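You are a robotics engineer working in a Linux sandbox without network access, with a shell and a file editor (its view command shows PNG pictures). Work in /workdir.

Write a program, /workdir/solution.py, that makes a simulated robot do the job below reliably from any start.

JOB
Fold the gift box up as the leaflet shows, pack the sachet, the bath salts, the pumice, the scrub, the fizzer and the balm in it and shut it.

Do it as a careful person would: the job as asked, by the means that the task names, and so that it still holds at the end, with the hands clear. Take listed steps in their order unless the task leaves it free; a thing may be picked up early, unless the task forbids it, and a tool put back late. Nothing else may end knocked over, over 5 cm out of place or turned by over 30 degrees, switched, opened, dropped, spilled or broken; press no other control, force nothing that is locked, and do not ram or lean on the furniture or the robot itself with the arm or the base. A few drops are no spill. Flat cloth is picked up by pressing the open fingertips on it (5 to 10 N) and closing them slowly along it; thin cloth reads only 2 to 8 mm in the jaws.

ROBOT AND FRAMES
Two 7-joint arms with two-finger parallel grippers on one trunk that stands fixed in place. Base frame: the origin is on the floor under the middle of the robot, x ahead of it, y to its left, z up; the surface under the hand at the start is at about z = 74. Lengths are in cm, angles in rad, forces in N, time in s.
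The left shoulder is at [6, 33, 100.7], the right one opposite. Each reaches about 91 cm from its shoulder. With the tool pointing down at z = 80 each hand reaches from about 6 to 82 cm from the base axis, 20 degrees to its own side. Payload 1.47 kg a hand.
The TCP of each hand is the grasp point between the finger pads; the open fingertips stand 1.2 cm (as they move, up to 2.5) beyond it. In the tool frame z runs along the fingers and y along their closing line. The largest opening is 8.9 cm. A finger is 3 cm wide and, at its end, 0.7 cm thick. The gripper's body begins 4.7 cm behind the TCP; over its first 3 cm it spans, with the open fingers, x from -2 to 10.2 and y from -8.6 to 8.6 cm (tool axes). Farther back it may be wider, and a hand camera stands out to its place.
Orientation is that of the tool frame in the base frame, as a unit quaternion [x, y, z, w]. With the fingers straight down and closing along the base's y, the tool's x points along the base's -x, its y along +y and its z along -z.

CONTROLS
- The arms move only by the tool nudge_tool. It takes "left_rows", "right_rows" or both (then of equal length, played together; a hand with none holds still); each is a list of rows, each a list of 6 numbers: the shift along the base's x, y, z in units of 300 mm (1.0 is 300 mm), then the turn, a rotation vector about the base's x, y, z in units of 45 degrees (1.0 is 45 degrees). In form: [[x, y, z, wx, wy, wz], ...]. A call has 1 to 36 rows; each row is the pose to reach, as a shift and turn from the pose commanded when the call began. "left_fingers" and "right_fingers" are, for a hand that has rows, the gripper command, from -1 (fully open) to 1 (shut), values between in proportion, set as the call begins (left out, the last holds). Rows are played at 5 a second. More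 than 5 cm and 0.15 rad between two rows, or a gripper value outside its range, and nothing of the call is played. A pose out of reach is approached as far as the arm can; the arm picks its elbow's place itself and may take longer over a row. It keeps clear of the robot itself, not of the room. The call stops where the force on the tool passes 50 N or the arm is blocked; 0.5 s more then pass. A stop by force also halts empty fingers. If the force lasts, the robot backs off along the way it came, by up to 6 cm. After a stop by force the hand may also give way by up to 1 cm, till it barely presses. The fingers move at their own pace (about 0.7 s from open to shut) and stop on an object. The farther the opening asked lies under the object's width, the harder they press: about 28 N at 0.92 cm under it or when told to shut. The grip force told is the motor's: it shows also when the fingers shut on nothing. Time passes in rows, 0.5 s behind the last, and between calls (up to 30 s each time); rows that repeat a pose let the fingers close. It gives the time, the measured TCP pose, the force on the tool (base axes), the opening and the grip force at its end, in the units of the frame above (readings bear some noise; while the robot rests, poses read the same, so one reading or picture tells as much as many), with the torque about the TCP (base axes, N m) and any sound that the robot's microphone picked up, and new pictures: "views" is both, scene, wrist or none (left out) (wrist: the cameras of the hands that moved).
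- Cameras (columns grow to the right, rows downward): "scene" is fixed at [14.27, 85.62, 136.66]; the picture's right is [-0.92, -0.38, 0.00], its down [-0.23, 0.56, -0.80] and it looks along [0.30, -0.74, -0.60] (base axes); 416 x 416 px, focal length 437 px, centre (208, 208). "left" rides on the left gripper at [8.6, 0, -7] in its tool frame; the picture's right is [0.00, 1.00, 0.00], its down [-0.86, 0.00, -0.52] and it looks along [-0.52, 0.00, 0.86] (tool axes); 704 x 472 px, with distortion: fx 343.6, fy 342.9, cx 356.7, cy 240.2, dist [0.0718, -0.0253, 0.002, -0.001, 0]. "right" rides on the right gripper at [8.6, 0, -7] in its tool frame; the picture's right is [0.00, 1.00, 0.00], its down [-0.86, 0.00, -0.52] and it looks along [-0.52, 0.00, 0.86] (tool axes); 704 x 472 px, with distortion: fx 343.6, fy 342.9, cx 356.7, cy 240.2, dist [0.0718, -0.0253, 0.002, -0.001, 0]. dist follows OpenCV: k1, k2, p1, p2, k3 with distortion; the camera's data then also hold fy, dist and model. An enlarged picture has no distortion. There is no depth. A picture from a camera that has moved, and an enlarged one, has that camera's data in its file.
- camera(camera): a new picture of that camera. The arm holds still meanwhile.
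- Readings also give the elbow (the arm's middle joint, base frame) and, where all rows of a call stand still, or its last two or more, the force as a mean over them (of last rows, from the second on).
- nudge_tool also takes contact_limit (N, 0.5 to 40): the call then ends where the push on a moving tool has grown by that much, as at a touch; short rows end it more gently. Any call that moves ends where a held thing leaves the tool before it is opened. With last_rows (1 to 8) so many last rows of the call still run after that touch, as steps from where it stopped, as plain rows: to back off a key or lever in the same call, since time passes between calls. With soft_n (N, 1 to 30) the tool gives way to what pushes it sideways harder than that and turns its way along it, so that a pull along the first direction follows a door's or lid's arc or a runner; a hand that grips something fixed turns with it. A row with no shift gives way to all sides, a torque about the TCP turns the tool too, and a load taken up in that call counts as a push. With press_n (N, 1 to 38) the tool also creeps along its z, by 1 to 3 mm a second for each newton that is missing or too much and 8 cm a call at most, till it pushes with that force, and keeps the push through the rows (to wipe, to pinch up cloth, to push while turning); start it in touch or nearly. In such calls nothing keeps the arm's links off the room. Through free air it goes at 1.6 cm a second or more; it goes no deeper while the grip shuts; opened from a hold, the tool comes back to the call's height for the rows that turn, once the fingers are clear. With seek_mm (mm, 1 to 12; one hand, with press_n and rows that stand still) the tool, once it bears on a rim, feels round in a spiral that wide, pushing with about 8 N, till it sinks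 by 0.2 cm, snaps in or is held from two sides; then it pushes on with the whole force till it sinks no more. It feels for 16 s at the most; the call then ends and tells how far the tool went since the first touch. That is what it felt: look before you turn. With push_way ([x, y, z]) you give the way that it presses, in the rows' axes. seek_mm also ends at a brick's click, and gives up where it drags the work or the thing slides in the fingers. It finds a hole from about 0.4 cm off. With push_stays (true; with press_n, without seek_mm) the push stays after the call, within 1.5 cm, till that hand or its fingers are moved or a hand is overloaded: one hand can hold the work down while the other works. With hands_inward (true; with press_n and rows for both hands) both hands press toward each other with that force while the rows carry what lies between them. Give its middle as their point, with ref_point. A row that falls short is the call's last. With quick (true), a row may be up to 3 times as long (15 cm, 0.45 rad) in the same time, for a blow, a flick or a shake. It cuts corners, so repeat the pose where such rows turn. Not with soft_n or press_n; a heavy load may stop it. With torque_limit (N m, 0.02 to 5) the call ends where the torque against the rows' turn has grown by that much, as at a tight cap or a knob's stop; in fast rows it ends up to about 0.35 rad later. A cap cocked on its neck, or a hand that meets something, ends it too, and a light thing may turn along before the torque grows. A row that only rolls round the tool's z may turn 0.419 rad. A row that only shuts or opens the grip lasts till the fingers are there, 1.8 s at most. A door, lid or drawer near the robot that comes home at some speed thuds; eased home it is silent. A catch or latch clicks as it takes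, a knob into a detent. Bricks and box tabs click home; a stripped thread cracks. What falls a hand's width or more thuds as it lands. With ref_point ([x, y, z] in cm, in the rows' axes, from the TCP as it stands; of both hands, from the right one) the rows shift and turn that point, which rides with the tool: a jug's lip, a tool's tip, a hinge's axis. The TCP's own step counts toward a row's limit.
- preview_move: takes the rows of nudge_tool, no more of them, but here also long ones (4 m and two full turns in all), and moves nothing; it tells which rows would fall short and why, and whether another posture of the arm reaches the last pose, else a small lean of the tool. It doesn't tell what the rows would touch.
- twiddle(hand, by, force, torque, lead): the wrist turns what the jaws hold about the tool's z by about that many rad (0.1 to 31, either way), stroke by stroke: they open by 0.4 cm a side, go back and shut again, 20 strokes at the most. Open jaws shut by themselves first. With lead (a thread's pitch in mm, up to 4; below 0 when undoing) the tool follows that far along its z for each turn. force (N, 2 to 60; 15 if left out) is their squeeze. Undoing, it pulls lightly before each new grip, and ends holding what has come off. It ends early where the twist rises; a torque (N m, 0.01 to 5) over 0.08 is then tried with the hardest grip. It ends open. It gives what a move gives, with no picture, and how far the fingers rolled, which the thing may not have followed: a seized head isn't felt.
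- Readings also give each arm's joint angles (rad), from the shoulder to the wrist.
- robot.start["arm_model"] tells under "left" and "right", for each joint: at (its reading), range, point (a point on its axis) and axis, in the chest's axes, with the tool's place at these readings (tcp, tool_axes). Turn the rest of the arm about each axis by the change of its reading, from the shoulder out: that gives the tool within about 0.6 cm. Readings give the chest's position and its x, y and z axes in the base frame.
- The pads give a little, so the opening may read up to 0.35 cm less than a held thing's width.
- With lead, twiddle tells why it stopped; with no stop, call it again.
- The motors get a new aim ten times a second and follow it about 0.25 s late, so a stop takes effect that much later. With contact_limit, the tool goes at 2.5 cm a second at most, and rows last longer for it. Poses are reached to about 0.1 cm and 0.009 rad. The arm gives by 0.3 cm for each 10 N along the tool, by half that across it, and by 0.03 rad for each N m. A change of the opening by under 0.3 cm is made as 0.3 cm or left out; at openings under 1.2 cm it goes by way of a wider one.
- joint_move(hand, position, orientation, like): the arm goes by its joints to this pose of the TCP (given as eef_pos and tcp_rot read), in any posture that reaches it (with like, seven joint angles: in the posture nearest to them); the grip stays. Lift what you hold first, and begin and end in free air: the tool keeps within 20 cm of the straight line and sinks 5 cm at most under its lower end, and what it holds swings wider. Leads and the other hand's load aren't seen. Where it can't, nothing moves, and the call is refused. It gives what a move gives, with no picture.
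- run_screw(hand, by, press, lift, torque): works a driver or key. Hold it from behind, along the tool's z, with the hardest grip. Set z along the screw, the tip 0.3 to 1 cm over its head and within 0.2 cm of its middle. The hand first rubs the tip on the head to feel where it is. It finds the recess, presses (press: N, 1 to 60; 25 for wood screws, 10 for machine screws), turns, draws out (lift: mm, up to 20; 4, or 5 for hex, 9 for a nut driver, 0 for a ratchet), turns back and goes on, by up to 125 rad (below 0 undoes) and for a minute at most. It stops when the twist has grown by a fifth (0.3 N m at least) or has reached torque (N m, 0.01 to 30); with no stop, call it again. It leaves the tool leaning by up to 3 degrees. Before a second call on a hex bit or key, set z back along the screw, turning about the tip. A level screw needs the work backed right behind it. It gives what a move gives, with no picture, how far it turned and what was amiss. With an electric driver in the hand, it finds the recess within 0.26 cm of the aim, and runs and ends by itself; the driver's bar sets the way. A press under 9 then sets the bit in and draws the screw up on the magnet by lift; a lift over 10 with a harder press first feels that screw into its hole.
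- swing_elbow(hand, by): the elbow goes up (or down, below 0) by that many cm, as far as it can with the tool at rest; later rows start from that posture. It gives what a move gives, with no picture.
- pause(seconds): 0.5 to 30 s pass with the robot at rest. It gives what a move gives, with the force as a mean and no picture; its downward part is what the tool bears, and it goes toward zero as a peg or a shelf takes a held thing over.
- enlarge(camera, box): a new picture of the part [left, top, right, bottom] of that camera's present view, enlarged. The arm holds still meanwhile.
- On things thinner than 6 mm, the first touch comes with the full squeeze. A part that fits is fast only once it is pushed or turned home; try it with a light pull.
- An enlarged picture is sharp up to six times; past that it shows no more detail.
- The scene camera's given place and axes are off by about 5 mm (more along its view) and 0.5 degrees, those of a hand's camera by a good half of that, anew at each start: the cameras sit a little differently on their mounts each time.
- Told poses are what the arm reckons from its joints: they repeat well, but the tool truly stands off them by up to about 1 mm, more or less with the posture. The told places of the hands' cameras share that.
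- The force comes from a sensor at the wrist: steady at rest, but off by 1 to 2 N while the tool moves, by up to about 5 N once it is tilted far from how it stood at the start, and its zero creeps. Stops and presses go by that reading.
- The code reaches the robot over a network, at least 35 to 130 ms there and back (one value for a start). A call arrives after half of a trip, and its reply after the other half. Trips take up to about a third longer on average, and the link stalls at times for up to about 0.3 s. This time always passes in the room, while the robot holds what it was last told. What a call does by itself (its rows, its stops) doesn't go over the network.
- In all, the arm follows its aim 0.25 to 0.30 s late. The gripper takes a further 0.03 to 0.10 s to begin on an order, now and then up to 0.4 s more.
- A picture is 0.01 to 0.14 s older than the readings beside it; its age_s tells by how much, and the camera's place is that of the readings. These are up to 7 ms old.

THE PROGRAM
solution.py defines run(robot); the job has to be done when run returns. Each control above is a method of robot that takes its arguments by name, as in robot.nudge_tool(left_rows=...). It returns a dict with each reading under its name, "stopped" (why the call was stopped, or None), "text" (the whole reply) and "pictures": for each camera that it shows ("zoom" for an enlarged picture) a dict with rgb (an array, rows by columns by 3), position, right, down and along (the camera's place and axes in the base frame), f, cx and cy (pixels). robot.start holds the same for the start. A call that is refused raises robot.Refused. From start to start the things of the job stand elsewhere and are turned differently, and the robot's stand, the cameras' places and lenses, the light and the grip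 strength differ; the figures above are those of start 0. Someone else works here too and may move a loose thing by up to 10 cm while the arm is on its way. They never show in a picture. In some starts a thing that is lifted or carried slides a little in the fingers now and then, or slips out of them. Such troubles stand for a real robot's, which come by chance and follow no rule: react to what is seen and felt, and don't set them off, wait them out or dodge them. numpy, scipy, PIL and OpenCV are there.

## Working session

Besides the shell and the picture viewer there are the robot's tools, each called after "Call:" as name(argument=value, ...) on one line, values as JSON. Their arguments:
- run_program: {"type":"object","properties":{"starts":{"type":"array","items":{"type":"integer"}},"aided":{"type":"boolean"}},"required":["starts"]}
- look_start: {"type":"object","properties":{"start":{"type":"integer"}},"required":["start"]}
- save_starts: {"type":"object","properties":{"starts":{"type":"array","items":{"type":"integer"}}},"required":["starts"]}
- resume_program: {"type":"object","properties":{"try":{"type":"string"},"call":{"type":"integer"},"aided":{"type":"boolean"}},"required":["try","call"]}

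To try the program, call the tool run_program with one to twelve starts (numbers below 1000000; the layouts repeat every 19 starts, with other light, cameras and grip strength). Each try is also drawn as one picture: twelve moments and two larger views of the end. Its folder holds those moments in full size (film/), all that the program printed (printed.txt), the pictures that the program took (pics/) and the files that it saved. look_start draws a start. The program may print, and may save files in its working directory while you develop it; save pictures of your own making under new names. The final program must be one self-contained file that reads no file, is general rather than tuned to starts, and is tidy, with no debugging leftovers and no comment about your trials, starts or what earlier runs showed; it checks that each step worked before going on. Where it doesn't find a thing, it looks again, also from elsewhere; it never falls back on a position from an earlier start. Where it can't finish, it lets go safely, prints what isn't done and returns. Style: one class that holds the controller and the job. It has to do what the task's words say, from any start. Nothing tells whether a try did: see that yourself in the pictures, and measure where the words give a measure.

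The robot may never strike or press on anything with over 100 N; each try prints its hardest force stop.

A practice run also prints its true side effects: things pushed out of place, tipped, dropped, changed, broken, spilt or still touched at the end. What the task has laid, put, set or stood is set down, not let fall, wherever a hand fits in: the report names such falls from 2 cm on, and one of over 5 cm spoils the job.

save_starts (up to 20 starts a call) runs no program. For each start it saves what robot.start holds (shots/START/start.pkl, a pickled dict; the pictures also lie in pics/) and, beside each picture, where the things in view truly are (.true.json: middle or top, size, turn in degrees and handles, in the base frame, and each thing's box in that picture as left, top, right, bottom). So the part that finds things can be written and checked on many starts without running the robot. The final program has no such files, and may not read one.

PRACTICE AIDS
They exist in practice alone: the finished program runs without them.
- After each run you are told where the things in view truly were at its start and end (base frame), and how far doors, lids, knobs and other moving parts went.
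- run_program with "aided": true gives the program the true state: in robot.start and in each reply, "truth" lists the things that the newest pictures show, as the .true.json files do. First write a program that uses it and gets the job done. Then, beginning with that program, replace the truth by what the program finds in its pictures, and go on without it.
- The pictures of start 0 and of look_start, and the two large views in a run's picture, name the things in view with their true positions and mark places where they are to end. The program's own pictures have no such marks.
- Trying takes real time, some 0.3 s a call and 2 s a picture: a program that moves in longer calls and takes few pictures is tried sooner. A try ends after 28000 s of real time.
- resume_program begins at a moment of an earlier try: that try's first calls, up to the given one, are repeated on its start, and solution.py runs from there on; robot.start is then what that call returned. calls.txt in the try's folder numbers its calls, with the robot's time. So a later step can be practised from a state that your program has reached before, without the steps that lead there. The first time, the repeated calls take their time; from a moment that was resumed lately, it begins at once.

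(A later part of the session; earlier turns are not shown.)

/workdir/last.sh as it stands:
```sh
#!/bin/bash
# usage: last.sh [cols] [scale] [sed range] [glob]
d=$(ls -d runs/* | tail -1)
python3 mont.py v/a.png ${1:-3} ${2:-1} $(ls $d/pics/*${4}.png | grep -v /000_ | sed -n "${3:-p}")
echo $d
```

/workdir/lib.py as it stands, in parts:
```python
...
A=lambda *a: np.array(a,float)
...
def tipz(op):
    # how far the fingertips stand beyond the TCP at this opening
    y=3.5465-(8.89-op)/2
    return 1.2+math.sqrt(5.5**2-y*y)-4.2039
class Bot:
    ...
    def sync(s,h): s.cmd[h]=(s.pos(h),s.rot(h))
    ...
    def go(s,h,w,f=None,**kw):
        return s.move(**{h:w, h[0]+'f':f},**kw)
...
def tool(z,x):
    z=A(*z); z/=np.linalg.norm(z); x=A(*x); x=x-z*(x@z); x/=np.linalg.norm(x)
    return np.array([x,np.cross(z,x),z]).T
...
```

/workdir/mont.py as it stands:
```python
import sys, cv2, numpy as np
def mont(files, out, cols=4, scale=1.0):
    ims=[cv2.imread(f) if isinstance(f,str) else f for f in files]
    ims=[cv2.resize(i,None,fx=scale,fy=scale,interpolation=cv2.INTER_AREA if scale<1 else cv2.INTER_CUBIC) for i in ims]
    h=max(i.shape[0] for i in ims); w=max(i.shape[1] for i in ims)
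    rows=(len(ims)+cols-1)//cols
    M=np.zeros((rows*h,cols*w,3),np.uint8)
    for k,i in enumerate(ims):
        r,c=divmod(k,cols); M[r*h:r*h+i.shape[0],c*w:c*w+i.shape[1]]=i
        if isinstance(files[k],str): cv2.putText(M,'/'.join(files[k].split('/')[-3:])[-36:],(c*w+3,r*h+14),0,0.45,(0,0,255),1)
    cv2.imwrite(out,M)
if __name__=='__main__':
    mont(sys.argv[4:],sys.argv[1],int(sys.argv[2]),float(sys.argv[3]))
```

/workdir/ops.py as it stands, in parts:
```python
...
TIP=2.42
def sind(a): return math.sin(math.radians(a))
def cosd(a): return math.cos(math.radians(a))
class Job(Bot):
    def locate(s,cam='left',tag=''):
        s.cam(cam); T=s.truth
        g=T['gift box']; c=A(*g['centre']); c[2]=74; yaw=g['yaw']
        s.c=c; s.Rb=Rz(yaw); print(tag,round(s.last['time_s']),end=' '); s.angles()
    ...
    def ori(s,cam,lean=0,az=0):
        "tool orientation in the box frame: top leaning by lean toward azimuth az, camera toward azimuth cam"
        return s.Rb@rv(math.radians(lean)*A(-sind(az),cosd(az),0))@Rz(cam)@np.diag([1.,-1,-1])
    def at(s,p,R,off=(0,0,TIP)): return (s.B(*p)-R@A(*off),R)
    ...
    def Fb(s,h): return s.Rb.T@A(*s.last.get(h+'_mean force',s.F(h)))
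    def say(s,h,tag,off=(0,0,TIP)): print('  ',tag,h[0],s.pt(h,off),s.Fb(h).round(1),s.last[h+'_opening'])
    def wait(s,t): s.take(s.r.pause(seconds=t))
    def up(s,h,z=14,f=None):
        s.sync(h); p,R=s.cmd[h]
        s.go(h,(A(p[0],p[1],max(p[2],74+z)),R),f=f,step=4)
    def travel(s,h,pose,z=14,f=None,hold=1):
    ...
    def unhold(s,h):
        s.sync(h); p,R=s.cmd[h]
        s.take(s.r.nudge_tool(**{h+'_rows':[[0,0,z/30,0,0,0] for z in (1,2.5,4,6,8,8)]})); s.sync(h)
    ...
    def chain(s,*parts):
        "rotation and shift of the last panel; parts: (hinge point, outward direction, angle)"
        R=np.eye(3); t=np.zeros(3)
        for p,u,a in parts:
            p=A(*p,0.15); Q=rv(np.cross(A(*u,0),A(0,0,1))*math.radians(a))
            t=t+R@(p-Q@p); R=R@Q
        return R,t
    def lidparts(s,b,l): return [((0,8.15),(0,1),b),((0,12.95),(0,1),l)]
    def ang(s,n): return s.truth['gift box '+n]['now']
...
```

View /workdir/v/a.png

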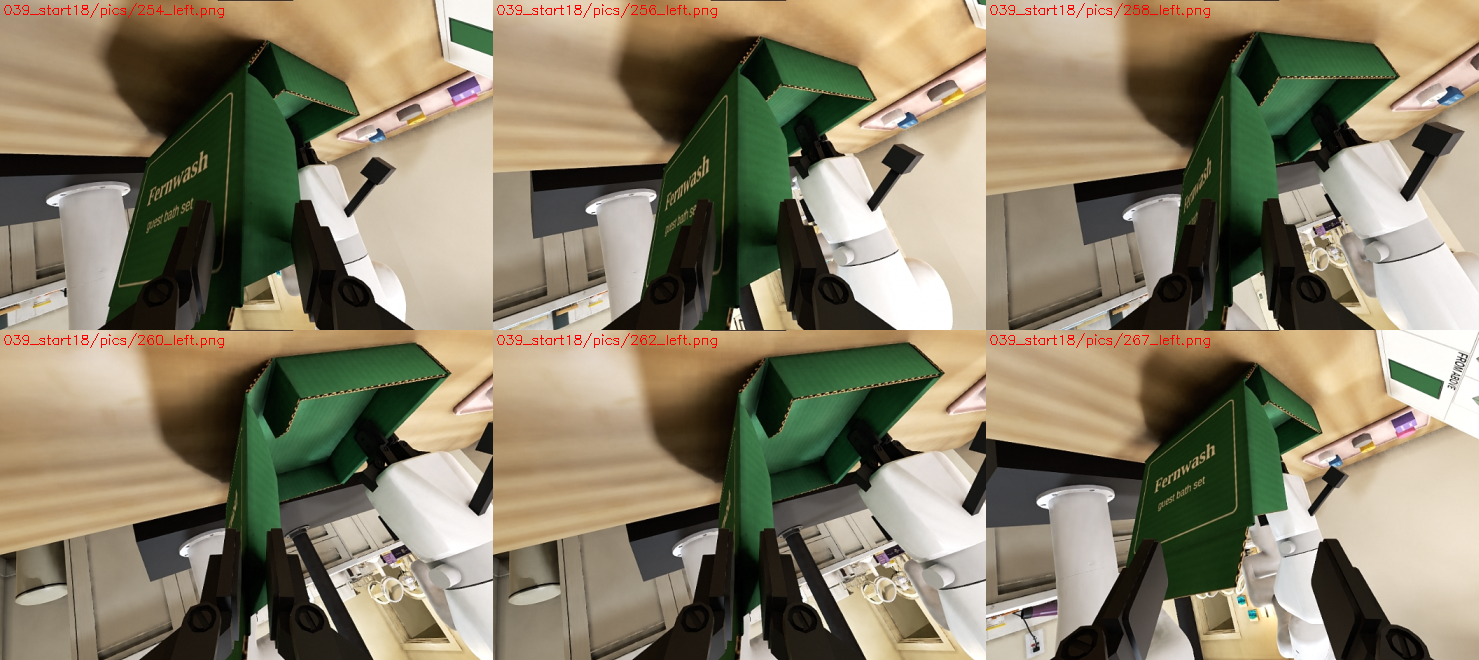

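```bash
cd /workdir && cat >> ops.py <<'EOF'
    def crease(s,k,tilt=30,last=((10,1.2),(5,0.6))):
        h='left'; b,l=s.ang('back wall'),s.ang('lid')
        Q,t=s.chain(*s.lidparts(b,l)); U,V,N=k*Q[:,0],Q[:,1],Q[:,2]
        def pose(psi,w,back=0,slack=0):
            c=sind(psi)*U+cosd(psi)*N; l=cosd(psi)*U-sind(psi)*N
            z=-(cosd(tilt)*V+sind(tilt)*l); x=cosd(tilt)*l-sind(tilt)*V
            p=Q@A(7.0*k,25.4,0)+t+1.6*x+c*(w/2)-z*back
            return s.at(p,s.Rb@tool(z,k*x),(0,0,tipz(w+slack)))
        s.travel(h,pose(45,4.8,7,2.5),z=28,f=7.3)
        s.go(h,pose(45,4.8,0,2.5),step=1.5,hold=1); s.say(h,'in')
        for psi,w in ((42,4.0),(33,3.2),(22,2.4))+last:
            s.go(h,pose(psi,w),f=w if w>0.7 else 0,hold=2)
            if w<2: s.say(h,(psi,w)); s.locate(h)
        s.wait(8); s.locate(h)
        s.go(h,pose(25,3.5),f=3.5,hold=1);s.go(h,pose(45,4.8,0,2.5),f=7.3,hold=2); s.go(h,pose(45,4.8,8,2.5),hold=1); s.locate(h,'creased')
EOF
cat > e9.py <<'EOF'
def run(robot):
    s=Job(robot); s.locate('scene'); s.locate('left')
    s.crease(1); s.crease(-1,last=((14,1.6),(8,0.6))); s.locate('scene')
EOF
cat lib.py ops.py e9.py > solution.py
```

```text
(no output)
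```

Call:
resume_program(try="037_start18", call=204, aided=true)

```text
start 18: the program ran to its end; ended at 438 s after 33 calls; force stops 0; side effects: gift box front is still touched; gift box inner is still touched; picture: runs/040_start18/film.png
truly, at the start (base frame, cm): gift box middle [42.1, 22.1, 74.1], turned 5.0 degrees; sachet middle [61.7, -12.1, 75.6], turned -85.0 degrees; gift box inside top [42.1, 22.3, 74.3], turned 5.0 degrees; bath salts middle [44.2, -20.8, 75.7], turned -94.0 degrees; pumice middle [52.9, -12.0, 75.5], turned -89.0 degrees; scrub middle [44.1, -12.2, 75.6], turned -97.0 degrees; fizzer middle [61.8, -20.8, 75.6], turned -89.0 degrees; balm middle [53.0, -20.8, 75.4], turned -79.0 degrees; gift box front wall middle [43.1, 11.6, 74.1], turned to -0.0 degrees (shut 90.0, open 0.0); gift box wall top middle [43.3, 8.9, 74.1], turned to -0.0 degrees (shut 90.0, open 0.0); gift box left side middle [30.1, 21.0, 74.1], turned to 0.0 degrees (shut 90.0, open 0.0); gift box right side middle [54.1, 23.2, 74.1], turned to 0.0 degrees (shut 90.0, open 0.0); gift box inner wall middle [43.6, 6.2, 74.1], turned to 0.0 degrees (shut 90.0, open 0.0); gift box back wall middle [41.1, 32.7, 74.1], turned to -0.0 degrees (shut 90.0, open 0.0); gift box left front ear middle [31.1, 10.3, 74.1], turned to -0.0 degrees (shut 90.0, open 0.0); gift box right front ear middle [55.1, 12.5, 74.1], turned to -0.0 degrees (shut 90.0, open 0.0)
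truly, at the end (base frame, cm): gift box middle [39.8, 23.0, 74.2], turned 3.0 degrees; sachet middle [61.7, -12.1, 75.6], turned -85.0 degrees; gift box inside top [39.8, 23.2, 74.3], turned 3.0 degrees; scrub middle [44.1, -12.2, 75.6], turned -97.0 degrees; fizzer middle [61.8, -20.8, 75.6], turned -89.0 degrees; gift box wall top middle [40.2, 15.2, 78.9], turned to 93.9 degrees (shut 90.0, open 0.0); gift box front wall middle [40.2, 14.8, 76.6], turned to 89.5 degrees (shut 90.0, open 0.0); gift box inner wall middle [40.2, 15.5, 76.6], turned to 86.6 degrees (shut 90.0, open 0.0); gift box right front ear middle [46.9, 15.5, 76.6], turned to 89.6 degrees (shut 90.0, open 0.0); gift box left front ear middle [33.5, 14.8, 76.6], turned to 89.6 degrees (shut 90.0, open 0.0); gift box lid flap middle [38.8, 42.0, 93.1], turned to -3.1 degrees (shut 90.0, open 0.0); gift box right side middle [49.4, 23.5, 76.6], turned to 90.0 degrees (shut 90.0, open 0.0); gift box left side middle [30.2, 22.5, 76.6], turned to 90.2 degrees (shut 90.0, open 0.0); gift box left lid wing middle [30.3, 35.9, 85.4], turned to 102.7 degrees (shut 90.0, open 0.0); gift box right back ear middle [46.3, 31.1, 76.5], turned to 91.0 degrees (shut 90.0, open 0.0); gift box left back ear middle [32.5, 30.4, 76.5], turned to 91.0 degrees (shut 90.0, open 0.0)
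truly, parts that move: gift box front wall turns from 90 (shut) to 0 (open) degrees: -0 at the start, -0 to 89.6 on the way, 89.5 at the end; gift box wall top turns from 90 (shut) to 0 (open) degrees: -0 at the start, -0 to 94 on the way, 93.9 at the end; gift box left side turns from 90 (shut) to 0 (open) degrees: 0 at the start, 0 to 90.2 on the way, 90.2 at the end; gift box right side turns from 90 (shut) to 0 (open) degrees: 0 at the start, 0 to 90 on the way, 90 at the end; gift box inner wall turns from 90 (shut) to 0 (open) degrees: 0 at the start, 0 to 86.6 on the way, 86.6 at the end; gift box back wall turns from 90 (shut) to 0 (open) degrees: -0 at the start, -0 to 45.1 on the way, 43.4 at the end; gift box left front ear turns from 90 (shut) to 0 (open) degrees: -0 at the start, -0 to 89.6 on the way, 89.6 at the end; gift box right front ear turns from 90 (shut) to 0 (open) degrees: -0 at the start, -0 to 89.6 on the way, 89.6 at the end
 384   ANG bw:44 fw:89 iw:86 lbe:91 lfe:89 llw:79 ls:90 lff:-3 rbe:91 rfe:89 rs:90 wt:94 [39.8, 23.0, 74.2] 3.0 0
 384   ANG bw:44 fw:89 iw:86 lbe:91 lfe:89 llw:79 ls:90 l:23 lff:-3 rbe:91 rfe:89 rs:90 wt:94 [39.8, 23.0, 74.2] 3.0 0
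   in l [ 9.48 15.09 14.04] [ 0.8  0.1 -0.9] 7.31
   (10, 1.2) l [ 8.53 15.8  14.46] [ 3.4  0.5 -0.3] 1.32
 396   ANG bw:44 fw:89 iw:86 lbe:91 lfe:89 llw:79 ls:90 l:24 lff:-3 rbe:91 rfe:89 rlw:135 rs:90 wt:93 [39.5, 23.0, 74.2] 5.0 0
   (5, 0.6) l [ 8.52 15.97 14.38] [ 4.5  0.1 -0.7] 0.48
 398   ANG bw:43 fw:89 iw:86 lbe:91 lfe:89 llw:79 ls:90 l:25 lff:-3 rbe:91 rfe:89 rlw:172 rs:90 wt:93 [39.2, 23.1, 74.2] 6.0 0
 407   ANG bw:43 fw:89 iw:86 lbe:91 lfe:89 llw:79 ls:90 l:25 lff:-3 rbe:91 rfe:89 rlw:172 rs:90 wt:93 [39.2, 23.1, 74.2] 6.0 0
creased 411   ANG bw:43 fw:89 iw:86 lbe:91 lfe:89 llw:79 ls:90 l:23 lff:-3 rbe:91 rfe:89 rlw:102 rs:90 wt:93 [39.8, 23.0, 74.2] 3.0 0
   in l [-9.5  15.33 13.91] [1.3 0.6 0.9] 7.36
   (14, 1.6) l [-8.67 16.11 14.27] [-2.6  1.3  2.2] 1.68
 423   ANG bw:43 fw:89 iw:86 lbe:91 lfe:89 llw:122 ls:90 l:24 lff:-3 rbe:91 rfe:89 rlw:102 rs:90 wt:93 [40.1, 23.0, 74.2] 1.0 0
   (8, 0.6) l [-8.54 16.37 14.15] [-3.3  1.2  1.6] 0.48
 424   ANG bw:43 fw:89 iw:86 lbe:91 lfe:89 llw:172 ls:90 l:25 lff:-3 rbe:91 rfe:89 rlw:102 rs:90 wt:93 [40.4, 22.9, 74.2] 0.0 0
 433   ANG bw:43 fw:89 iw:86 lbe:91 lfe:89 llw:172 ls:90 l:25 lff:-3 rbe:91 rfe:89 rlw:102 rs:90 wt:93 [40.4, 22.9, 74.2] 0.0 0
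creased 437   ANG bw:43 fw:89 iw:86 lbe:91 lfe:89 llw:102 ls:90 l:22 lff:-3 rbe:91 rfe:89 rlw:102 rs:90 wt:93 [39.8, 23.0, 74.2] 3.0 0
 437   ANG bw:43 fw:89 iw:86 lbe:91 lfe:89 llw:102 ls:90 l:22 lff:-3 rbe:91 rfe:89 rlw:102 rs:90 wt:93 [39.8, 23.0, 74.2] 3.0 0
```

```bash
cd /workdir && cat >> ops.py <<'EOF'
    def flap(s,top=135):
        h='left'; b,l=s.ang('back wall'),s.ang('lid')
        def pose(b,l,a,back=0):
            Q,t=s.chain(*s.lidparts(b,l),((0,28.3),(0,1),a))
            z=-Q[:,1]
            return s.at(Q@A(0,30.6,0.15)+t-z*back,s.Rb@tool(z,(1,0,0)))
        s.travel(h,pose(b,l,0,5),z=30,f=5)
        s.go(h,pose(b,l,0),hold=1); s.go(h,pose(b,l,0),f=0,hold=4); s.say(h,'grip')
        s.go(h,[pose(b-15*t,l+(-20-l)*t,top*t) for t in np.linspace(0,1,18)[1:]],hold=2); s.say(h,'flap'); s.wait(6); s.locate(h); s.locate('scene')
        W=[pose(b-15*(1-t),-20+40*t,top-55*t) for t in np.linspace(0,1,8)[1:]]
        s.go(h,W,hold=1); s.go(h,W[-1],f=3,hold=2); s.go(h,pose(b,20,top-55,7),hold=1); s.locate(h,'flap')
    def creaseflap(s,tilt=70):
        h='left'; b,l=s.ang('back wall'),s.ang('lid')
        def pose(psi,w,back=0,slack=0):
            Q,t=s.chain(*s.lidparts(b,l)); U,V,N=Q[:,1],A(-1,0,0),Q[:,2]
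            c=sind(psi)*U+cosd(psi)*N; o=cosd(psi)*U-sind(psi)*N
            z=-(cosd(tilt)*V+sind(tilt)*o)
            p=Q@A(0,26.0,0)+t+c*(w/2)-z*back
            return s.at(p,s.Rb@tool(z,(1,0,0)),(0,0,tipz(w+slack)))
        s.travel(h,pose(45,4.8,7,2.5),z=28,f=7.3)
        s.go(h,pose(45,4.8,0,2.5),step=1.5,hold=1); s.say(h,'in')
        for psi,w in ((42,4.0),(33,3.2),(22,2.4),(14,1.6),(8,0.6)):
            s.go(h,pose(psi,w),f=w if w>0.7 else 0,hold=2)
            s.say(h,(psi,w)); s.locate(h)
        s.wait(8); s.locate(h)
        s.go(h,pose(25,3.5),f=3.5,hold=1);s.go(h,pose(45,4.8,0,2.5),f=7.3,hold=2); s.go(h,pose(45,4.8,8,2.5),hold=1); s.locate(h,'creased')
EOF
cat > e9.py <<'EOF'
def run(robot):
    s=Job(robot); s.locate('scene'); s.locate('left')
    s.flap(); s.locate('scene'); s.creaseflap(); s.locate('scene')
EOF
cat lib.py ops.py e9.py > solution.py; tail -3 runs/040_start18/calls.txt
```

```text
235 437.3 s nudge_tool
236 437.4 s camera
237 437.5 s camera
```

Call:
resume_program(try="040_start18", call=237, aided=true)

```text
start 18: the program crashed; ended at 438 s after 2 calls; force stops 0; side effects: gift box front is still touched; gift box inner is still touched; picture: runs/041_start18/film.png
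truly, at the start (base frame, cm): gift box middle [42.1, 22.1, 74.1], turned 5.0 degrees; sachet middle [61.7, -12.1, 75.6], turned -85.0 degrees; gift box inside top [42.1, 22.3, 74.3], turned 5.0 degrees; bath salts middle [44.2, -20.8, 75.7], turned -94.0 degrees; pumice middle [52.9, -12.0, 75.5], turned -89.0 degrees; scrub middle [44.1, -12.2, 75.6], turned -97.0 degrees; fizzer middle [61.8, -20.8, 75.6], turned -89.0 degrees; balm middle [53.0, -20.8, 75.4], turned -79.0 degrees; gift box front wall middle [43.1, 11.6, 74.1], turned to -0.0 degrees (shut 90.0, open 0.0); gift box wall top middle [43.3, 8.9, 74.1], turned to -0.0 degrees (shut 90.0, open 0.0); gift box left side middle [30.1, 21.0, 74.1], turned to 0.0 degrees (shut 90.0, open 0.0); gift box right side middle [54.1, 23.2, 74.1], turned to 0.0 degrees (shut 90.0, open 0.0); gift box inner wall middle [43.6, 6.2, 74.1], turned to 0.0 degrees (shut 90.0, open 0.0); gift box back wall middle [41.1, 32.7, 74.1], turned to -0.0 degrees (shut 90.0, open 0.0); gift box left front ear middle [31.1, 10.3, 74.1], turned to -0.0 degrees (shut 90.0, open 0.0); gift box right front ear middle [55.1, 12.5, 74.1], turned to -0.0 degrees (shut 90.0, open 0.0)
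truly, at the end (base frame, cm): gift box middle [39.8, 23.0, 74.2], turned 3.0 degrees; sachet middle [61.7, -12.1, 75.6], turned -85.0 degrees; gift box inside top [39.8, 23.2, 74.3], turned 3.0 degrees; scrub middle [44.1, -12.2, 75.6], turned -97.0 degrees; fizzer middle [61.8, -20.8, 75.6], turned -89.0 degrees; gift box wall top middle [40.2, 15.2, 78.9], turned to 93.9 degrees (shut 90.0, open 0.0); gift box front wall middle [40.2, 14.8, 76.6], turned to 89.5 degrees (shut 90.0, open 0.0); gift box inner wall middle [40.2, 15.5, 76.6], turned to 86.6 degrees (shut 90.0, open 0.0); gift box right front ear middle [46.9, 15.5, 76.6], turned to 89.6 degrees (shut 90.0, open 0.0); gift box left front ear middle [33.5, 14.8, 76.6], turned to 89.6 degrees (shut 90.0, open 0.0); gift box lid flap middle [38.8, 42.0, 93.1], turned to -3.1 degrees (shut 90.0, open 0.0); gift box right side middle [49.4, 23.5, 76.6], turned to 90.0 degrees (shut 90.0, open 0.0); gift box left side middle [30.2, 22.5, 76.6], turned to 90.2 degrees (shut 90.0, open 0.0); gift box left lid wing middle [30.3, 35.9, 85.4], turned to 102.7 degrees (shut 90.0, open 0.0); gift box right back ear middle [46.3, 31.1, 76.5], turned to 91.0 degrees (shut 90.0, open 0.0); gift box left back ear middle [32.5, 30.4, 76.5], turned to 91.0 degrees (shut 90.0, open 0.0)
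truly, parts that move: gift box front wall turns from 90 (shut) to 0 (open) degrees: -0 at the start, -0 to 89.6 on the way, 89.5 at the end; gift box wall top turns from 90 (shut) to 0 (open) degrees: -0 at the start, -0 to 94 on the way, 93.9 at the end; gift box left side turns from 90 (shut) to 0 (open) degrees: 0 at the start, 0 to 90.2 on the way, 90.2 at the end; gift box right side turns from 90 (shut) to 0 (open) degrees: 0 at the start, 0 to 90 on the way, 90 at the end; gift box inner wall turns from 90 (shut) to 0 (open) degrees: 0 at the start, 0 to 86.6 on the way, 86.6 at the end; gift box back wall turns from 90 (shut) to 0 (open) degrees: -0 at the start, -0 to 44.7 on the way, 44.7 at the end; gift box left front ear turns from 90 (shut) to 0 (open) degrees: -0 at the start, -0 to 89.6 on the way, 89.6 at the end; gift box right front ear turns from 90 (shut) to 0 (open) degrees: -0 at the start, -0 to 89.6 on the way, 89.6 at the end
 438   ANG fw:89 iw:86 lbe:91 lfe:89 llw:102 ls:90 lff:-3 rbe:91 rfe:89 rs:90 wt:93 [39.8, 23.0, 74.2] 3.0 0
 438   ANG fw:89 iw:86 lbe:91 lfe:89 llw:102 ls:90 lff:-3 rbe:91 rfe:89 rs:90 wt:93 [39.8, 23.0, 74.2] 3.0 0
Traceback (most recent call last):
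  File "solution.py", line 444, in run
    s.flap(); s.locate('scene'); s.creaseflap(); s.locate('scene')
    ~~~~~~^^
  File "solution.py", line 417, in flap
    h='left'; b,l=s.ang('back wall'),s.ang('lid')
                  ~~~~~^^^^^^^^^^^^^
  File "solution.py", line 318, in ang
    def ang(s,n): return s.truth['gift box '+n]['now']
                         ~~~~~~~^^^^^^^^^^^^^^^
KeyError: 'gift box back wall'
```

```bash
cd /workdir && cat > e9.py <<'EOF'
def run(robot):
    s=Job(robot); s.truth['gift box back wall']={'now':44}; s.truth['gift box lid']={'now':22}; s.locate('scene')
    s.flap(); s.locate('scene'); s.creaseflap(); s.locate('scene')
EOF
cat lib.py ops.py e9.py > solution.py
```

```text
(no output)
```

Call:
resume_program(try="040_start18", call=237, aided=true)

```text
start 18: the program crashed; ended at 472 s after 17 calls; force stops 0; side effects: gift box front is still touched; gift box inner is still touched; gift box lid is still touched; gift box flap is still touched; picture: runs/042_start18/film.png
truly, at the start (base frame, cm): gift box middle [42.1, 22.1, 74.1], turned 5.0 degrees; sachet middle [61.7, -12.1, 75.6], turned -85.0 degrees; gift box inside top [42.1, 22.3, 74.3], turned 5.0 degrees; bath salts middle [44.2, -20.8, 75.7], turned -94.0 degrees; pumice middle [52.9, -12.0, 75.5], turned -89.0 degrees; scrub middle [44.1, -12.2, 75.6], turned -97.0 degrees; fizzer middle [61.8, -20.8, 75.6], turned -89.0 degrees; balm middle [53.0, -20.8, 75.4], turned -79.0 degrees; gift box front wall middle [43.1, 11.6, 74.1], turned to -0.0 degrees (shut 90.0, open 0.0); gift box wall top middle [43.3, 8.9, 74.1], turned to -0.0 degrees (shut 90.0, open 0.0); gift box left side middle [30.1, 21.0, 74.1], turned to 0.0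 degrees (shut 90.0, open 0.0); gift box right side middle [54.1, 23.2, 74.1], turned to 0.0 degrees (shut 90.0, open 0.0); gift box inner wall middle [43.6, 6.2, 74.1], turned to 0.0 degrees (shut 90.0, open 0.0); gift box back wall middle [41.1, 32.7, 74.1], turned to -0.0 degrees (shut 90.0, open 0.0); gift box left front ear middle [31.1, 10.3, 74.1], turned to -0.0 degrees (shut 90.0, open 0.0); gift box right front ear middle [55.1, 12.5, 74.1], turned to -0.0 degrees (shut 90.0, open 0.0)
truly, at the end (base frame, cm): gift box middle [39.8, 23.0, 74.2], turned 3.0 degrees; sachet middle [61.7, -12.1, 75.6], turned -85.0 degrees; gift box inside top [39.8, 23.1, 74.3], turned 3.0 degrees; scrub middle [44.1, -12.2, 75.6], turned -97.0 degrees; fizzer middle [61.8, -20.8, 75.6], turned -89.0 degrees; gift box wall top middle [40.2, 15.1, 78.9], turned to 93.6 degrees (shut 90.0, open 0.0); gift box front wall middle [40.2, 14.8, 76.6], turned to 89.5 degrees (shut 90.0, open 0.0); gift box inner wall middle [40.2, 15.4, 76.5], turned to 87.0 degrees (shut 90.0, open 0.0); gift box lid flap middle [38.4, 46.9, 86.2], turned to 99.8 degrees (shut 90.0, open 0.0); gift box lid middle [38.7, 41.7, 80.7], turned to 0.9 degrees (shut 90.0, open 0.0); gift box left lid wing middle [30.0, 40.5, 82.4], turned to 102.7 degrees (shut 90.0, open 0.0); gift box right lid wing middle [47.5, 41.5, 82.4], turned to 102.7 degrees (shut 90.0, open 0.0); gift box right side middle [49.4, 23.5, 76.6], turned to 89.9 degrees (shut 90.0, open 0.0); gift box left side middle [30.1, 22.4, 76.6], turned to 90.2 degrees (shut 90.0, open 0.0); gift box right back ear middle [46.3, 31.1, 76.5], turned to 91.0 degrees (shut 90.0, open 0.0); gift box left back ear middle [32.4, 30.3, 76.5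], turned to 91.0 degrees (shut 90.0, open 0.0)
truly, parts that move: gift box front wall turns from 90 (shut) to 0 (open) degrees: -0 at the start, -0 to 89.7 on the way, 89.5 at the end; gift box wall top turns from 90 (shut) to 0 (open) degrees: -0 at the start, -0 to 93.9 on the way, 93.6 at the end; gift box left side turns from 90 (shut) to 0 (open) degrees: 0 at the start, 0 to 90.2 on the way, 90.2 at the end; gift box right side turns from 90 (shut) to 0 (open) degrees: 0 at the start, 0 to 90 on the way, 89.9 at the end; gift box inner wall turns from 90 (shut) to 0 (open) degrees: 0 at the start, 0 to 87 on the way, 87 at the end; gift box back wall turns from 90 (shut) to 0 (open) degrees: -0 at the start, -0 to 31.1 on the way, 31.1 at the end; gift box left front ear turns from 90 (shut) to 0 (open) degrees: -0 at the start, -0 to 89.6 on the way, 89.6 at the end; gift box right front ear turns from 90 (shut) to 0 (open) degrees: -0 at the start, -0 to 89.6 on the way, 89.6 at the end
 438   ANG bw:44 fw:89 iw:86 lbe:91 lfe:89 llw:102 ls:90 l:22 lff:-3 rbe:91 rfe:89 rs:90 wt:93 [39.8, 23.0, 74.2] 3.0 0
   grip l [-0.03 18.81 19.51] [ 0.9  0.1 -0. ] 0.31
   flap l [ 0.07 25.66  6.21] [-1.3  0.5  1.1] 0.28
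 455   ANG bw:1 fw:89 iw:86 lbe:91 lfe:89 llw:102 ls:90 l:16 lff:126 rbe:91 rfe:89 rlw:102 rs:90 wt:93 [39.8, 23.0, 74.2] 3.0 0
 455   ANG bw:1 fw:89 iw:86 lbe:91 lfe:89 llw:102 ls:90 l:16 lff:126 rbe:91 rfe:89 rlw:102 rs:90 wt:93 [39.8, 23.0, 74.2] 3.0 0
SHORT left 7.64 0.0 [0.234, -0.105, -0.014, 2.574, -0.967, 1.241, 0.883]
SHORT left 7.67 0.01 [0.234, -0.098, -0.012, 2.573, -0.97, 1.246, 0.887]
SHORT left 14.66 0.01 [0.234, -0.098, -0.012, 2.573, -0.97, 1.246, 0.887]
flap 459   ANG bw:14 fw:89 iw:86 lbe:91 lfe:89 llw:102 ls:90 l:21 lff:73 rbe:91 rfe:89 rlw:102 rs:90 wt:93 [39.8, 23.0, 74.2] 3.0 0
 459   ANG bw:14 fw:89 iw:86 lbe:91 lfe:89 llw:102 ls:90 l:21 lff:73 rbe:91 rfe:89 rlw:102 rs:90 wt:93 [39.8, 23.0, 74.2] 3.0 0
   in l [ 0.22 23.14 11.5 ] [ 0.9 -0.1  1.5] 7.36
Traceback (most recent call last):
  File "solution.py", line 444, in run
    s.flap(); s.locate('scene'); s.creaseflap(); s.locate('scene')
                                 ~~~~~~~~~~~~^^
  File "solution.py", line 438, in creaseflap
    s.go(h,pose(psi,w),f=w if w>0.7 else 0,hold=2)
    ~~~~^^^^^^^^^^^^^^^^^^^^^^^^^^^^^^^^^^^^^^^^^^
  File "solution.py", line 71, in go
    return s.move(**{h:w, h[0]+'f':f},**kw)
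           ~~~~~~^^^^^^^^^^^^^^^^^^^^^^^^^^
  File "solution.py", line 60, in move
    if 'contact_limit' not in a or 'changed by' not in r['stopped']: raise RuntimeError(r['stopped'])
                                                                     ^^^^^^^^^^^^^^^^^^^^^^^^^^^^^^^^
RuntimeError: stopped in row 3 (left hand): the held thing left the tool; the commanded pose is now the measured one
```

```bash
cd /workdir && tail -19 runs/042_start18/calls.txt; ./last.sh 3 1 'p' scene
```

```text
236 437.4 s camera
237 437.5 s camera
238 437.6 s camera
239 440.6 s nudge_tool
240 441.8 s nudge_tool
241 444.0 s nudge_tool
242 448.4 s nudge_tool
243 455.0 s pause
244 455.1 s camera
245 455.2 s camera
246 456.8 s nudge_tool
247 458.1 s nudge_tool
248 458.9 s nudge_tool
249 459.0 s camera
250 459.1 s camera
251 466.9 s nudge_tool
252 468.0 s nudge_tool
253 469.8 s nudge_tool
254 471.6 s nudge_tool
runs/042_start18
```

View /workdir/v/a.png

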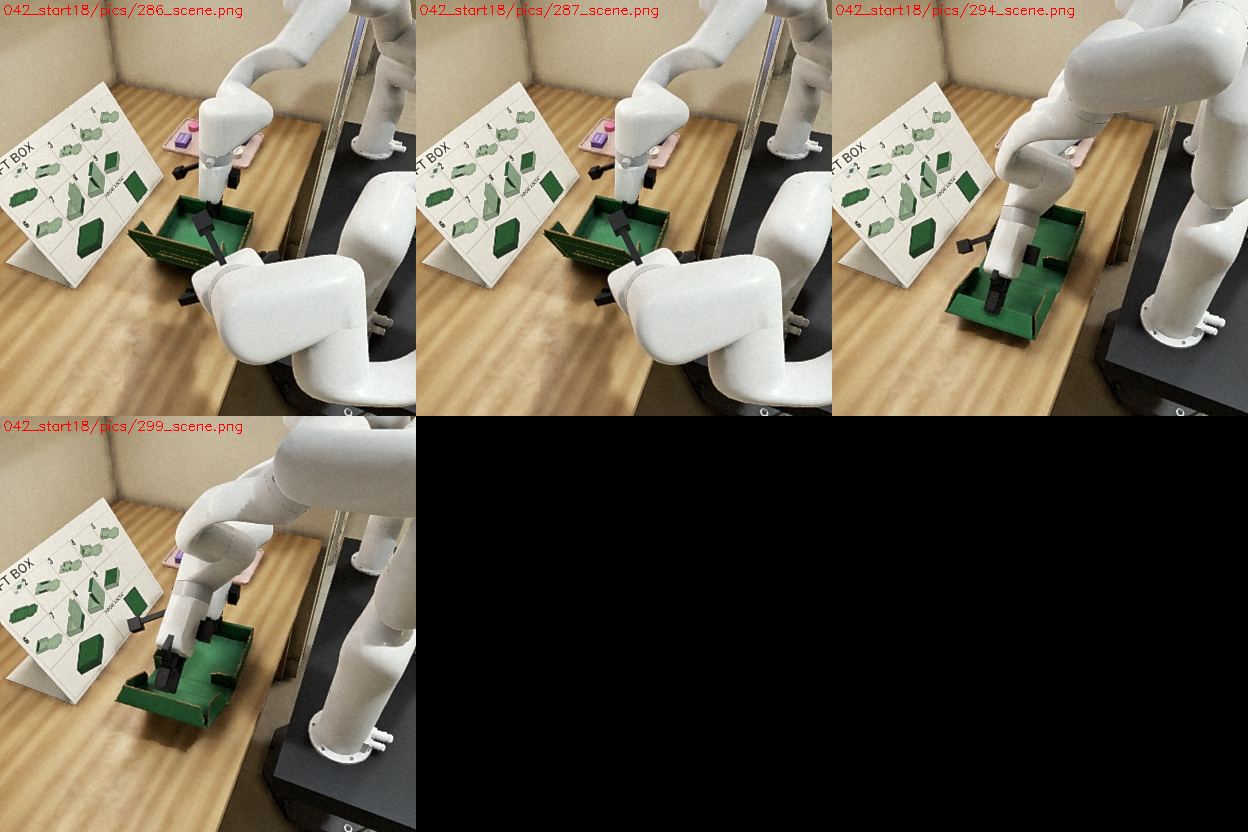

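```bash
cd /workdir && python3 - <<'EOF'
s=open('lib.py').read()
s=s.replace("""                if 'contact_limit' not in a or 'changed by' not in r['stopped']: raise RuntimeError(r['stopped'])
""","""                if 'held thing' in r['stopped']:
                    print('   left the tool')
                    for h in P: s.sync(h)
                    i+=max(0,int(r['stopped'].split('row ')[1].split()[0])-2); continue
                if 'contact_limit' not in a or 'changed by' not in r['stopped']: raise RuntimeError(r['stopped'])
""")
open('lib.py','w').write(s)
EOF
cat >> ops.py <<'EOF'
    def creaseflap(s,tilt=90):
        h='left'; b,l=s.ang('back wall'),s.ang('lid')
        def pose(psi,w,back=0,slack=0,b=b,l=l):
            Q,t=s.chain(*s.lidparts(b,l)); U,V,N=Q[:,1],A(-1,0,0),Q[:,2]
            c=sind(psi)*U+cosd(psi)*N; o=cosd(psi)*U-sind(psi)*N
            z=-(cosd(tilt)*V+sind(tilt)*o)
            p=Q@A(0,26.0,0)+t+c*(w/2)-z*back
            return s.at(p,s.Rb@tool(z,(1,0,0)),(0,0,tipz(w+slack)))
        s.travel(h,pose(35,4.8,7,2.5),z=22,f=7.3)
        s.go(h,pose(35,4.8,0,2.5),step=1.5,hold=1); s.say(h,'in')
        for psi,w in ((35,4.0),(30,3.2),(22,2.4),(14,1.6),(8,0.6)):
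            s.go(h,pose(psi,w),f=w if w>0.7 else 0,hold=2)
            s.say(h,(psi,w)); s.locate(h)
        s.go(h,[pose(5,0.6,0,0,bb,30) for bb in range(20,76,5)],hold=1); s.say(h,'pulled')
        s.wait(10); s.locate(h)
        k=dict(b=42,l=25)
        s.go(h,[pose(5,0.6,0,0,bb,30) for bb in (65,55,45)],hold=1)
        s.go(h,pose(20,3.5,**k),f=3.5,hold=1);s.go(h,pose(35,4.8,0,2.5,**k),f=7.3,hold=2); s.go(h,pose(35,4.8,8,2.5,**k),hold=1); s.locate(h,'creased')
EOF
cat > e9.py <<'EOF'
def run(robot):
    s=Job(robot); s.locate('scene'); h='left'
    def pose(b,l,a,back=0):
        Q,t=s.chain(*s.lidparts(b,l),((0,28.3),(0,1),a))
        z=-Q[:,1]
        return s.at(Q@A(0,30.6,0.15)+t-z*back,s.Rb@tool(z,(1,0,0)))
    W=[pose(1+10*t,16+4*t,126-50*t) for t in np.linspace(0,1,8)[1:]]
    s.go(h,W,hold=1); s.go(h,W[-1],f=3,hold=2); s.go(h,pose(11,20,76,7),hold=1); s.locate(h,'flap'); s.locate('scene')
    s.creaseflap(); s.locate('scene')
EOF
cat lib.py ops.py e9.py > solution.py
```

```text
(no output)
```

Call:
resume_program(try="042_start18", call=245, aided=true)

```text
start 18: the program ran to its end; ended at 498 s after 27 calls; force stops 0; side effects: gift box front is still touched; gift box inner is still touched; picture: runs/043_start18/film.png
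truly, at the start (base frame, cm): gift box middle [42.1, 22.1, 74.1], turned 5.0 degrees; sachet middle [61.7, -12.1, 75.6], turned -85.0 degrees; gift box inside top [42.1, 22.3, 74.3], turned 5.0 degrees; bath salts middle [44.2, -20.8, 75.7], turned -94.0 degrees; pumice middle [52.9, -12.0, 75.5], turned -89.0 degrees; scrub middle [44.1, -12.2, 75.6], turned -97.0 degrees; fizzer middle [61.8, -20.8, 75.6], turned -89.0 degrees; balm middle [53.0, -20.8, 75.4], turned -79.0 degrees; gift box front wall middle [43.1, 11.6, 74.1], turned to -0.0 degrees (shut 90.0, open 0.0); gift box wall top middle [43.3, 8.9, 74.1], turned to -0.0 degrees (shut 90.0, open 0.0); gift box left side middle [30.1, 21.0, 74.1], turned to 0.0 degrees (shut 90.0, open 0.0); gift box right side middle [54.1, 23.2, 74.1], turned to 0.0 degrees (shut 90.0, open 0.0); gift box inner wall middle [43.6, 6.2, 74.1], turned to 0.0 degrees (shut 90.0, open 0.0); gift box back wall middle [41.1, 32.7, 74.1], turned to -0.0 degrees (shut 90.0, open 0.0); gift box left front ear middle [31.1, 10.3, 74.1], turned to -0.0 degrees (shut 90.0, open 0.0); gift box right front ear middle [55.1, 12.5, 74.1], turned to -0.0 degrees (shut 90.0, open 0.0)
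truly, at the end (base frame, cm): gift box middle [39.8, 23.0, 74.2], turned 3.0 degrees; gift box inside top [39.8, 23.2, 74.3], turned 3.0 degrees; bath salts middle [44.2, -20.8, 75.7], turned -94.0 degrees; pumice middle [52.9, -12.0, 75.5], turned -89.0 degrees; scrub middle [44.1, -12.2, 75.6], turned -97.0 degrees; balm middle [53.0, -20.8, 75.4], turned -79.0 degrees; gift box wall top middle [40.2, 15.2, 78.9], turned to 93.4 degrees (shut 90.0, open 0.0); gift box front wall middle [40.2, 14.9, 76.6], turned to 89.5 degrees (shut 90.0, open 0.0); gift box inner wall middle [40.2, 15.5, 76.6], turned to 87.2 degrees (shut 90.0, open 0.0); gift box right front ear middle [46.9, 15.6, 76.6], turned to 89.6 degrees (shut 90.0, open 0.0); gift box left front ear middle [33.5, 14.8, 76.6], turned to 89.6 degrees (shut 90.0, open 0.0); gift box right side middle [49.4, 23.5, 76.6], turned to 89.9 degrees (shut 90.0, open 0.0); gift box left side middle [30.2, 22.5, 76.6], turned to 90.2 degrees (shut 90.0, open 0.0); gift box lid flap middle [38.3, 49.9, 83.0], turned to 73.9 degrees (shut 90.0, open 0.0); gift box right back ear middle [46.3, 31.2, 76.5], turned to 91.0 degrees (shut 90.0, open 0.0); gift box left back ear middle [32.4, 30.4, 76.5], turned to 91.0 degrees (shut 90.0, open 0.0)
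truly, parts that move: gift box front wall turns from 90 (shut) to 0 (open) degrees: -0 at the start, -0 to 90.5 on the way, 89.5 at the end; gift box wall top turns from 90 (shut) to 0 (open) degrees: -0 at the start, -0 to 93.9 on the way, 93.4 at the end; gift box left side turns from 90 (shut) to 0 (open) degrees: 0 at the start, 0 to 90.2 on the way, 90.2 at the end; gift box right side turns from 90 (shut) to 0 (open) degrees: 0 at the start, 0 to 90 on the way, 89.9 at the end; gift box inner wall turns from 90 (shut) to 0 (open) degrees: 0 at the start, 0 to 87.2 on the way, 87.2 at the end; gift box back wall turns from 90 (shut) to 0 (open) degrees: -0 at the start, -0 to 73.9 on the way, 21.5 at the end; gift box left front ear turns from 90 (shut) to 0 (open) degrees: -0 at the start, -0 to 89.6 on the way, 89.6 at the end; gift box right front ear turns from 90 (shut) to 0 (open) degrees: -0 at the start, -0 to 90 on the way, 89.6 at the end
 455   ANG bw:1 fw:89 iw:86 lfe:89 llw:102 ls:90 l:16 lff:126 rbe:91 rfe:89 rlw:102 rs:90 wt:93 [39.8, 23.0, 74.2] 3.0 0
flap 461   ANG bw:10 fw:89 iw:86 lbe:91 lfe:89 llw:102 ls:90 l:21 lff:73 rbe:91 rfe:89 rlw:102 rs:90 wt:93 [39.8, 23.0, 74.2] 3.0 0
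 461   ANG bw:10 fw:89 iw:86 lbe:91 lfe:89 llw:102 ls:90 l:21 lff:73 rbe:91 rfe:89 rlw:102 rs:90 wt:93 [39.8, 23.0, 74.2] 3.0 0
   in l [ 0.02 23.65 10.02] [ 1.3 -0.4  0.6] 7.36
   (35, 4.0) l [-0.04 24.24  9.5 ] [1.2 0.5 0.8] 4.68
 472   ANG bw:34 fw:90 iw:86 lbe:91 lfe:89 llw:102 ls:90 l:-21 lff:94 rbe:91 rfe:89 rlw:102 rs:89 wt:93 [39.8, 23.1, 74.6] 3.0 2
   (30, 3.2) l [-0.03 24.15  9.04] [ 0.8 -0.6  0.6] 4.31
 473   ANG bw:34 fw:90 iw:86 lbe:91 lfe:89 llw:102 ls:90 l:-24 lff:104 rbe:91 rfe:89 rlw:102 rs:89 wt:93 [39.8, 23.2, 74.8] 3.0 3
   (22, 2.4) l [-0.01 24.01  8.64] [ 0.9 -1.   0.5] 3.92
 474   ANG bw:34 fw:90 iw:86 lbe:91 lfe:89 llw:102 ls:90 l:-21 lff:113 rbe:91 rfe:90 rlw:102 rs:89 wt:93 [39.8, 23.2, 74.8] 3.0 3
   (14, 1.6) l [ 0.01 23.91  8.34] [ 0.8 -2.4  0.1] 3.75
 476   ANG bw:34 fw:90 iw:86 lbe:91 lfe:89 llw:102 ls:90 l:-11 lff:117 rbe:91 rfe:90 rlw:102 rs:89 wt:93 [39.8, 23.2, 74.6] 3.0 2
   (8, 0.6) l [ 0.   23.85  7.86] [ 0.7 -3.8  0.1] 3.75
 477   ANG bw:34 fw:90 iw:87 lbe:91 lfe:89 llw:102 ls:90 l:0 lff:120 rbe:91 rfe:89 rlw:102 rs:89 wt:93 [39.8, 23.2, 74.4] 3.0 2
   pulled l [ 0.07  5.86 17.35] [ 1.4  1.  -1.4] 3.64
 491   ANG bw:73 fw:90 iw:87 lbe:91 lfe:89 llw:102 ls:90 l:22 lff:122 rbe:91 rfe:90 rlw:102 rs:89 wt:93 [39.8, 23.1, 74.4] 3.0 2
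creased 498   ANG bw:21 fw:89 iw:87 lbe:91 lfe:89 llw:102 ls:90 l:-2 lff:73 rbe:91 rfe:89 rlw:102 rs:89 wt:93 [39.8, 23.0, 74.2] 3.0 0
 498   ANG bw:21 fw:89 iw:87 lbe:91 lfe:89 llw:102 ls:90 l:-2 lff:73 rbe:91 rfe:89 rlw:102 rs:89 wt:93 [39.8, 23.0, 74.2] 3.0 0
```

```bash
cd /workdir && tail -9 runs/043_start18/calls.txt; cat >> ops.py <<'EOF'
    def shut(s):
        h='right'; R=s.ori(0,55,-90); sg=np.sign((s.Rb@A(0,1,0))@R[:,1])
        s.go(h,s.cmd[h],f=3,hold=2); s.up(h,12)
        s.travel(h,s.at((0,-11,5),R),z=12,f=0); s.go(h,s.at((0,-8.4,4.0),R,(0,sg*0.6,TIP)),hold=1)
        h='left'; w=4.4; R=s.ori(0,50,90); sg=np.sign((s.Rb@A(0,-1,0))@R[:,1]); P=(0,-sg*w/2,tipz(w))
        s.go(h,[s.at((0,30,24),s.ori(0,20,90)),s.at((0,33,8),R),s.at((0,24,2.9),R,P),s.at((0,18,2.9),R,P)],f=w,step=4,hold=1)
        for y in (14,12,11,10,9,8.3):
            s.go(h,s.at((0,y,2.9),R,P),step=0.7,hold=1); s.say(h,y,P); s.locate(h); s.locate('scene')
            if s.Fb(h)[1]>18: break
    def tuck(s):
        h='right'; w=3.4
        def pose(th,sh,lift=0,psi=42):
            Q,t=s.chain(*s.lidparts(90,th-90)); U,N=Q[:,1],Q[:,2]
            z=cosd(psi)*N-sind(psi)*U; R=s.Rb@tool(z,(1,0,0)); sg=np.sign((s.Rb@N)@R[:,1])
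            return s.at(Q@A(0,28.3+sh,-lift)+t,R,(0,-sg*w/2,tipz(w)))
        s.go(h,[s.at((0,-16,7),s.ori(0,55,-90)),s.at((0,-16,16),s.ori(0,55,-90)),pose(150,0,3)],f=w,hold=1)
        for a in ((150,-0.5),(158,-0.5),(158,-2.8),(164,-2.8),(168,-2.8)):
            s.go(h,pose(*a),step=0.6,hold=1); s.say(h,a); s.locate(h)
        s.go(h,[pose(168,-2.8,0,p) for p in (30,20,10,0)],hold=1); s.locate(h)
        s.go(h,[pose(t,-2.8,0,0) for t in (171,174,177,179,180)],hold=2); s.say(h,'down'); s.locate(h)
        s.go(h,s.cmd[h],hold=6,press_n=12,push_way=[0,0,-1]); s.say(h,'press'); s.locate(h)
        s.unhold(h); s.locate(h); s.sync('left'); p,R=s.cmd['left']; s.go('left',(p+s.Rb@A(0,6,8),R),hold=1); s.locate('left'); s.wait(10); s.locate('left'); s.locate('scene')
EOF
cat > e9.py <<'EOF'
def run(robot):
    s=Job(robot); s.locate('scene'); h='left'
    p,R=s.cmd[h]
    def c(b,l): Q,t=s.chain(*s.lidparts(b,l)); return s.Rb@(Q@A(0,28.3,0)+t)
    s.go(h,[(p+c(b,25)-c(73,22),R) for b in (65,55,45)],hold=1); s.go(h,s.cmd[h],f=8,hold=3); s.up(h,30); s.locate(h)
    s.shut()
EOF
cat lib.py ops.py e9.py > solution.py
```

```text
264 480.7 s nudge_tool
265 491.3 s pause
266 491.3 s camera
267 493.4 s nudge_tool
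268 495.0 s nudge_tool
269 496.4 s nudge_tool
270 497.8 s nudge_tool
271 497.9 s camera
272 498.0 s camera
```

Call:
resume_program(try="043_start18", call=266, aided=true)

```text
start 18: the program ran to its end; ended at 509 s after 13 calls; force stops 0; side effects: gift box front is still touched; gift box lid is still touched; gift box flap is still touched; picture: runs/044_start18/film.png
truly, at the start (base frame, cm): gift box middle [42.1, 22.1, 74.1], turned 5.0 degrees; sachet middle [61.7, -12.1, 75.6], turned -85.0 degrees; gift box inside top [42.1, 22.3, 74.3], turned 5.0 degrees; bath salts middle [44.2, -20.8, 75.7], turned -94.0 degrees; pumice middle [52.9, -12.0, 75.5], turned -89.0 degrees; scrub middle [44.1, -12.2, 75.6], turned -97.0 degrees; fizzer middle [61.8, -20.8, 75.6], turned -89.0 degrees; balm middle [53.0, -20.8, 75.4], turned -79.0 degrees; gift box front wall middle [43.1, 11.6, 74.1], turned to -0.0 degrees (shut 90.0, open 0.0); gift box wall top middle [43.3, 8.9, 74.1], turned to -0.0 degrees (shut 90.0, open 0.0); gift box left side middle [30.1, 21.0, 74.1], turned to 0.0 degrees (shut 90.0, open 0.0); gift box right side middle [54.1, 23.2, 74.1], turned to 0.0 degrees (shut 90.0, open 0.0); gift box inner wall middle [43.6, 6.2, 74.1], turned to 0.0 degrees (shut 90.0, open 0.0); gift box back wall middle [41.1, 32.7, 74.1], turned to -0.0 degrees (shut 90.0, open 0.0); gift box left front ear middle [31.1, 10.3, 74.1], turned to -0.0 degrees (shut 90.0, open 0.0); gift box right front ear middle [55.1, 12.5, 74.1], turned to -0.0 degrees (shut 90.0, open 0.0)
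truly, at the end (base frame, cm): gift box middle [40.4, 21.0, 74.1], turned 4.0 degrees; pumice middle [52.9, -12.0, 75.5], turned -89.0 degrees; scrub middle [44.1, -12.2, 75.6], turned -97.0 degrees; balm middle [53.0, -20.8, 75.4], turned -79.0 degrees; gift box wall top middle [40.9, 13.2, 78.9], turned to 91.4 degrees (shut 90.0, open 0.0); gift box lid middle [39.4, 36.5, 80.5], turned to -80.2 degrees (shut 90.0, open 0.0); gift box front wall middle [40.9, 12.8, 76.6], turned to 90.6 degrees (shut 90.0, open 0.0); gift box inner wall middle [40.9, 13.6, 76.6], turned to 87.7 degrees (shut 90.0, open 0.0); gift box lid flap middle [39.0, 42.6, 83.5], turned to 120.4 degrees (shut 90.0, open 0.0); gift box right front ear middle [47.6, 13.7, 76.6], turned to 90.9 degrees (shut 90.0, open 0.0); gift box right lid wing middle [48.2, 37.0, 82.3], turned to 102.7 degrees (shut 90.0, open 0.0); gift box left lid wing middle [30.6, 35.8, 82.3], turned to 102.6 degrees (shut 90.0, open 0.0); gift box back wall middle [39.9, 29.0, 76.6], turned to 91.6 degrees (shut 90.0, open 0.0); gift box left side middle [30.8, 20.3, 76.6], turned to 90.1 degrees (shut 90.0, open 0.0); gift box right back ear middle [47.2, 28.0, 76.6], turned to 117.0 degrees (shut 90.0, open 0.0); gift box left back ear middle [32.7, 27.1, 76.5], turned to 117.1 degrees (shut 90.0, open 0.0)
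truly, parts that move: gift box front wall turns from 90 (shut) to 0 (open) degrees: -0 at the start, -0 to 90.6 on the way, 90.6 at the end; gift box wall top turns from 90 (shut) to 0 (open) degrees: -0 at the start, -0 to 93.9 on the way, 91.4 at the end; gift box left side turns from 90 (shut) to 0 (open) degrees: 0 at the start, 0 to 90.2 on the way, 90.1 at the end; gift box right side turns from 90 (shut) to 0 (open) degrees: 0 at the start, 0 to 90 on the way, 89.8 at the end; gift box inner wall turns from 90 (shut) to 0 (open) degrees: 0 at the start, 0 to 87.7 on the way, 87.7 at the end; gift box back wall turns from 90 (shut) to 0 (open) degrees: -0 at the start, -0 to 91.6 on the way, 91.6 at the end; gift box left front ear turns from 90 (shut) to 0 (open) degrees: -0 at the start, -0 to -0 on the way, -0 at the end; gift box right front ear turns from 90 (shut) to 0 (open) degrees: -0 at the start, -0 to 90.9 on the way, 90.9 at the end
 491   ANG bw:73 fw:90 iw:87 lbe:91 llw:102 ls:90 l:22 lff:122 rbe:91 rfe:90 rlw:102 rs:89 wt:93 [39.8, 23.1, 74.4] 3.0 2
 496   ANG bw:19 fw:89 iw:87 lbe:91 llw:102 ls:90 l:-2 lff:80 rbe:91 rfe:89 rlw:102 rs:89 wt:93 [39.8, 23.0, 74.2] 3.0 0
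   14 l [ 0.33 15.83  3.36] [ 0.9 28.2  7. ] 4.45
 508   ANG bw:91 fw:90 iw:87 lbe:117 llw:102 ls:90 l:-80 lff:120 rbe:117 rfe:90 rlw:102 rs:89 wt:91 [40.4, 21.0, 74.1] 4.0 0
 508   ANG bw:91 fw:90 iw:87 lbe:117 llw:102 ls:90 l:-80 lff:120 rbe:117 rfe:90 rlw:102 rs:89 wt:91 [40.4, 21.0, 74.1] 4.0 0
```

```bash
cd /workdir && ./last.sh 3 0.8 'p'; tail -14 runs/044_start18/calls.txt
```

```text
runs/044_start18
266 491.3 s camera
267 491.4 s camera
268 493.3 s nudge_tool
269 495.1 s nudge_tool
270 496.5 s nudge_tool
271 496.6 s camera
272 498.0 s nudge_tool
273 499.0 s nudge_tool
274 501.6 s nudge_tool
275 502.6 s nudge_tool
276 506.4 s nudge_tool
277 508.5 s nudge_tool
278 508.6 s camera
279 508.6 s camera
```

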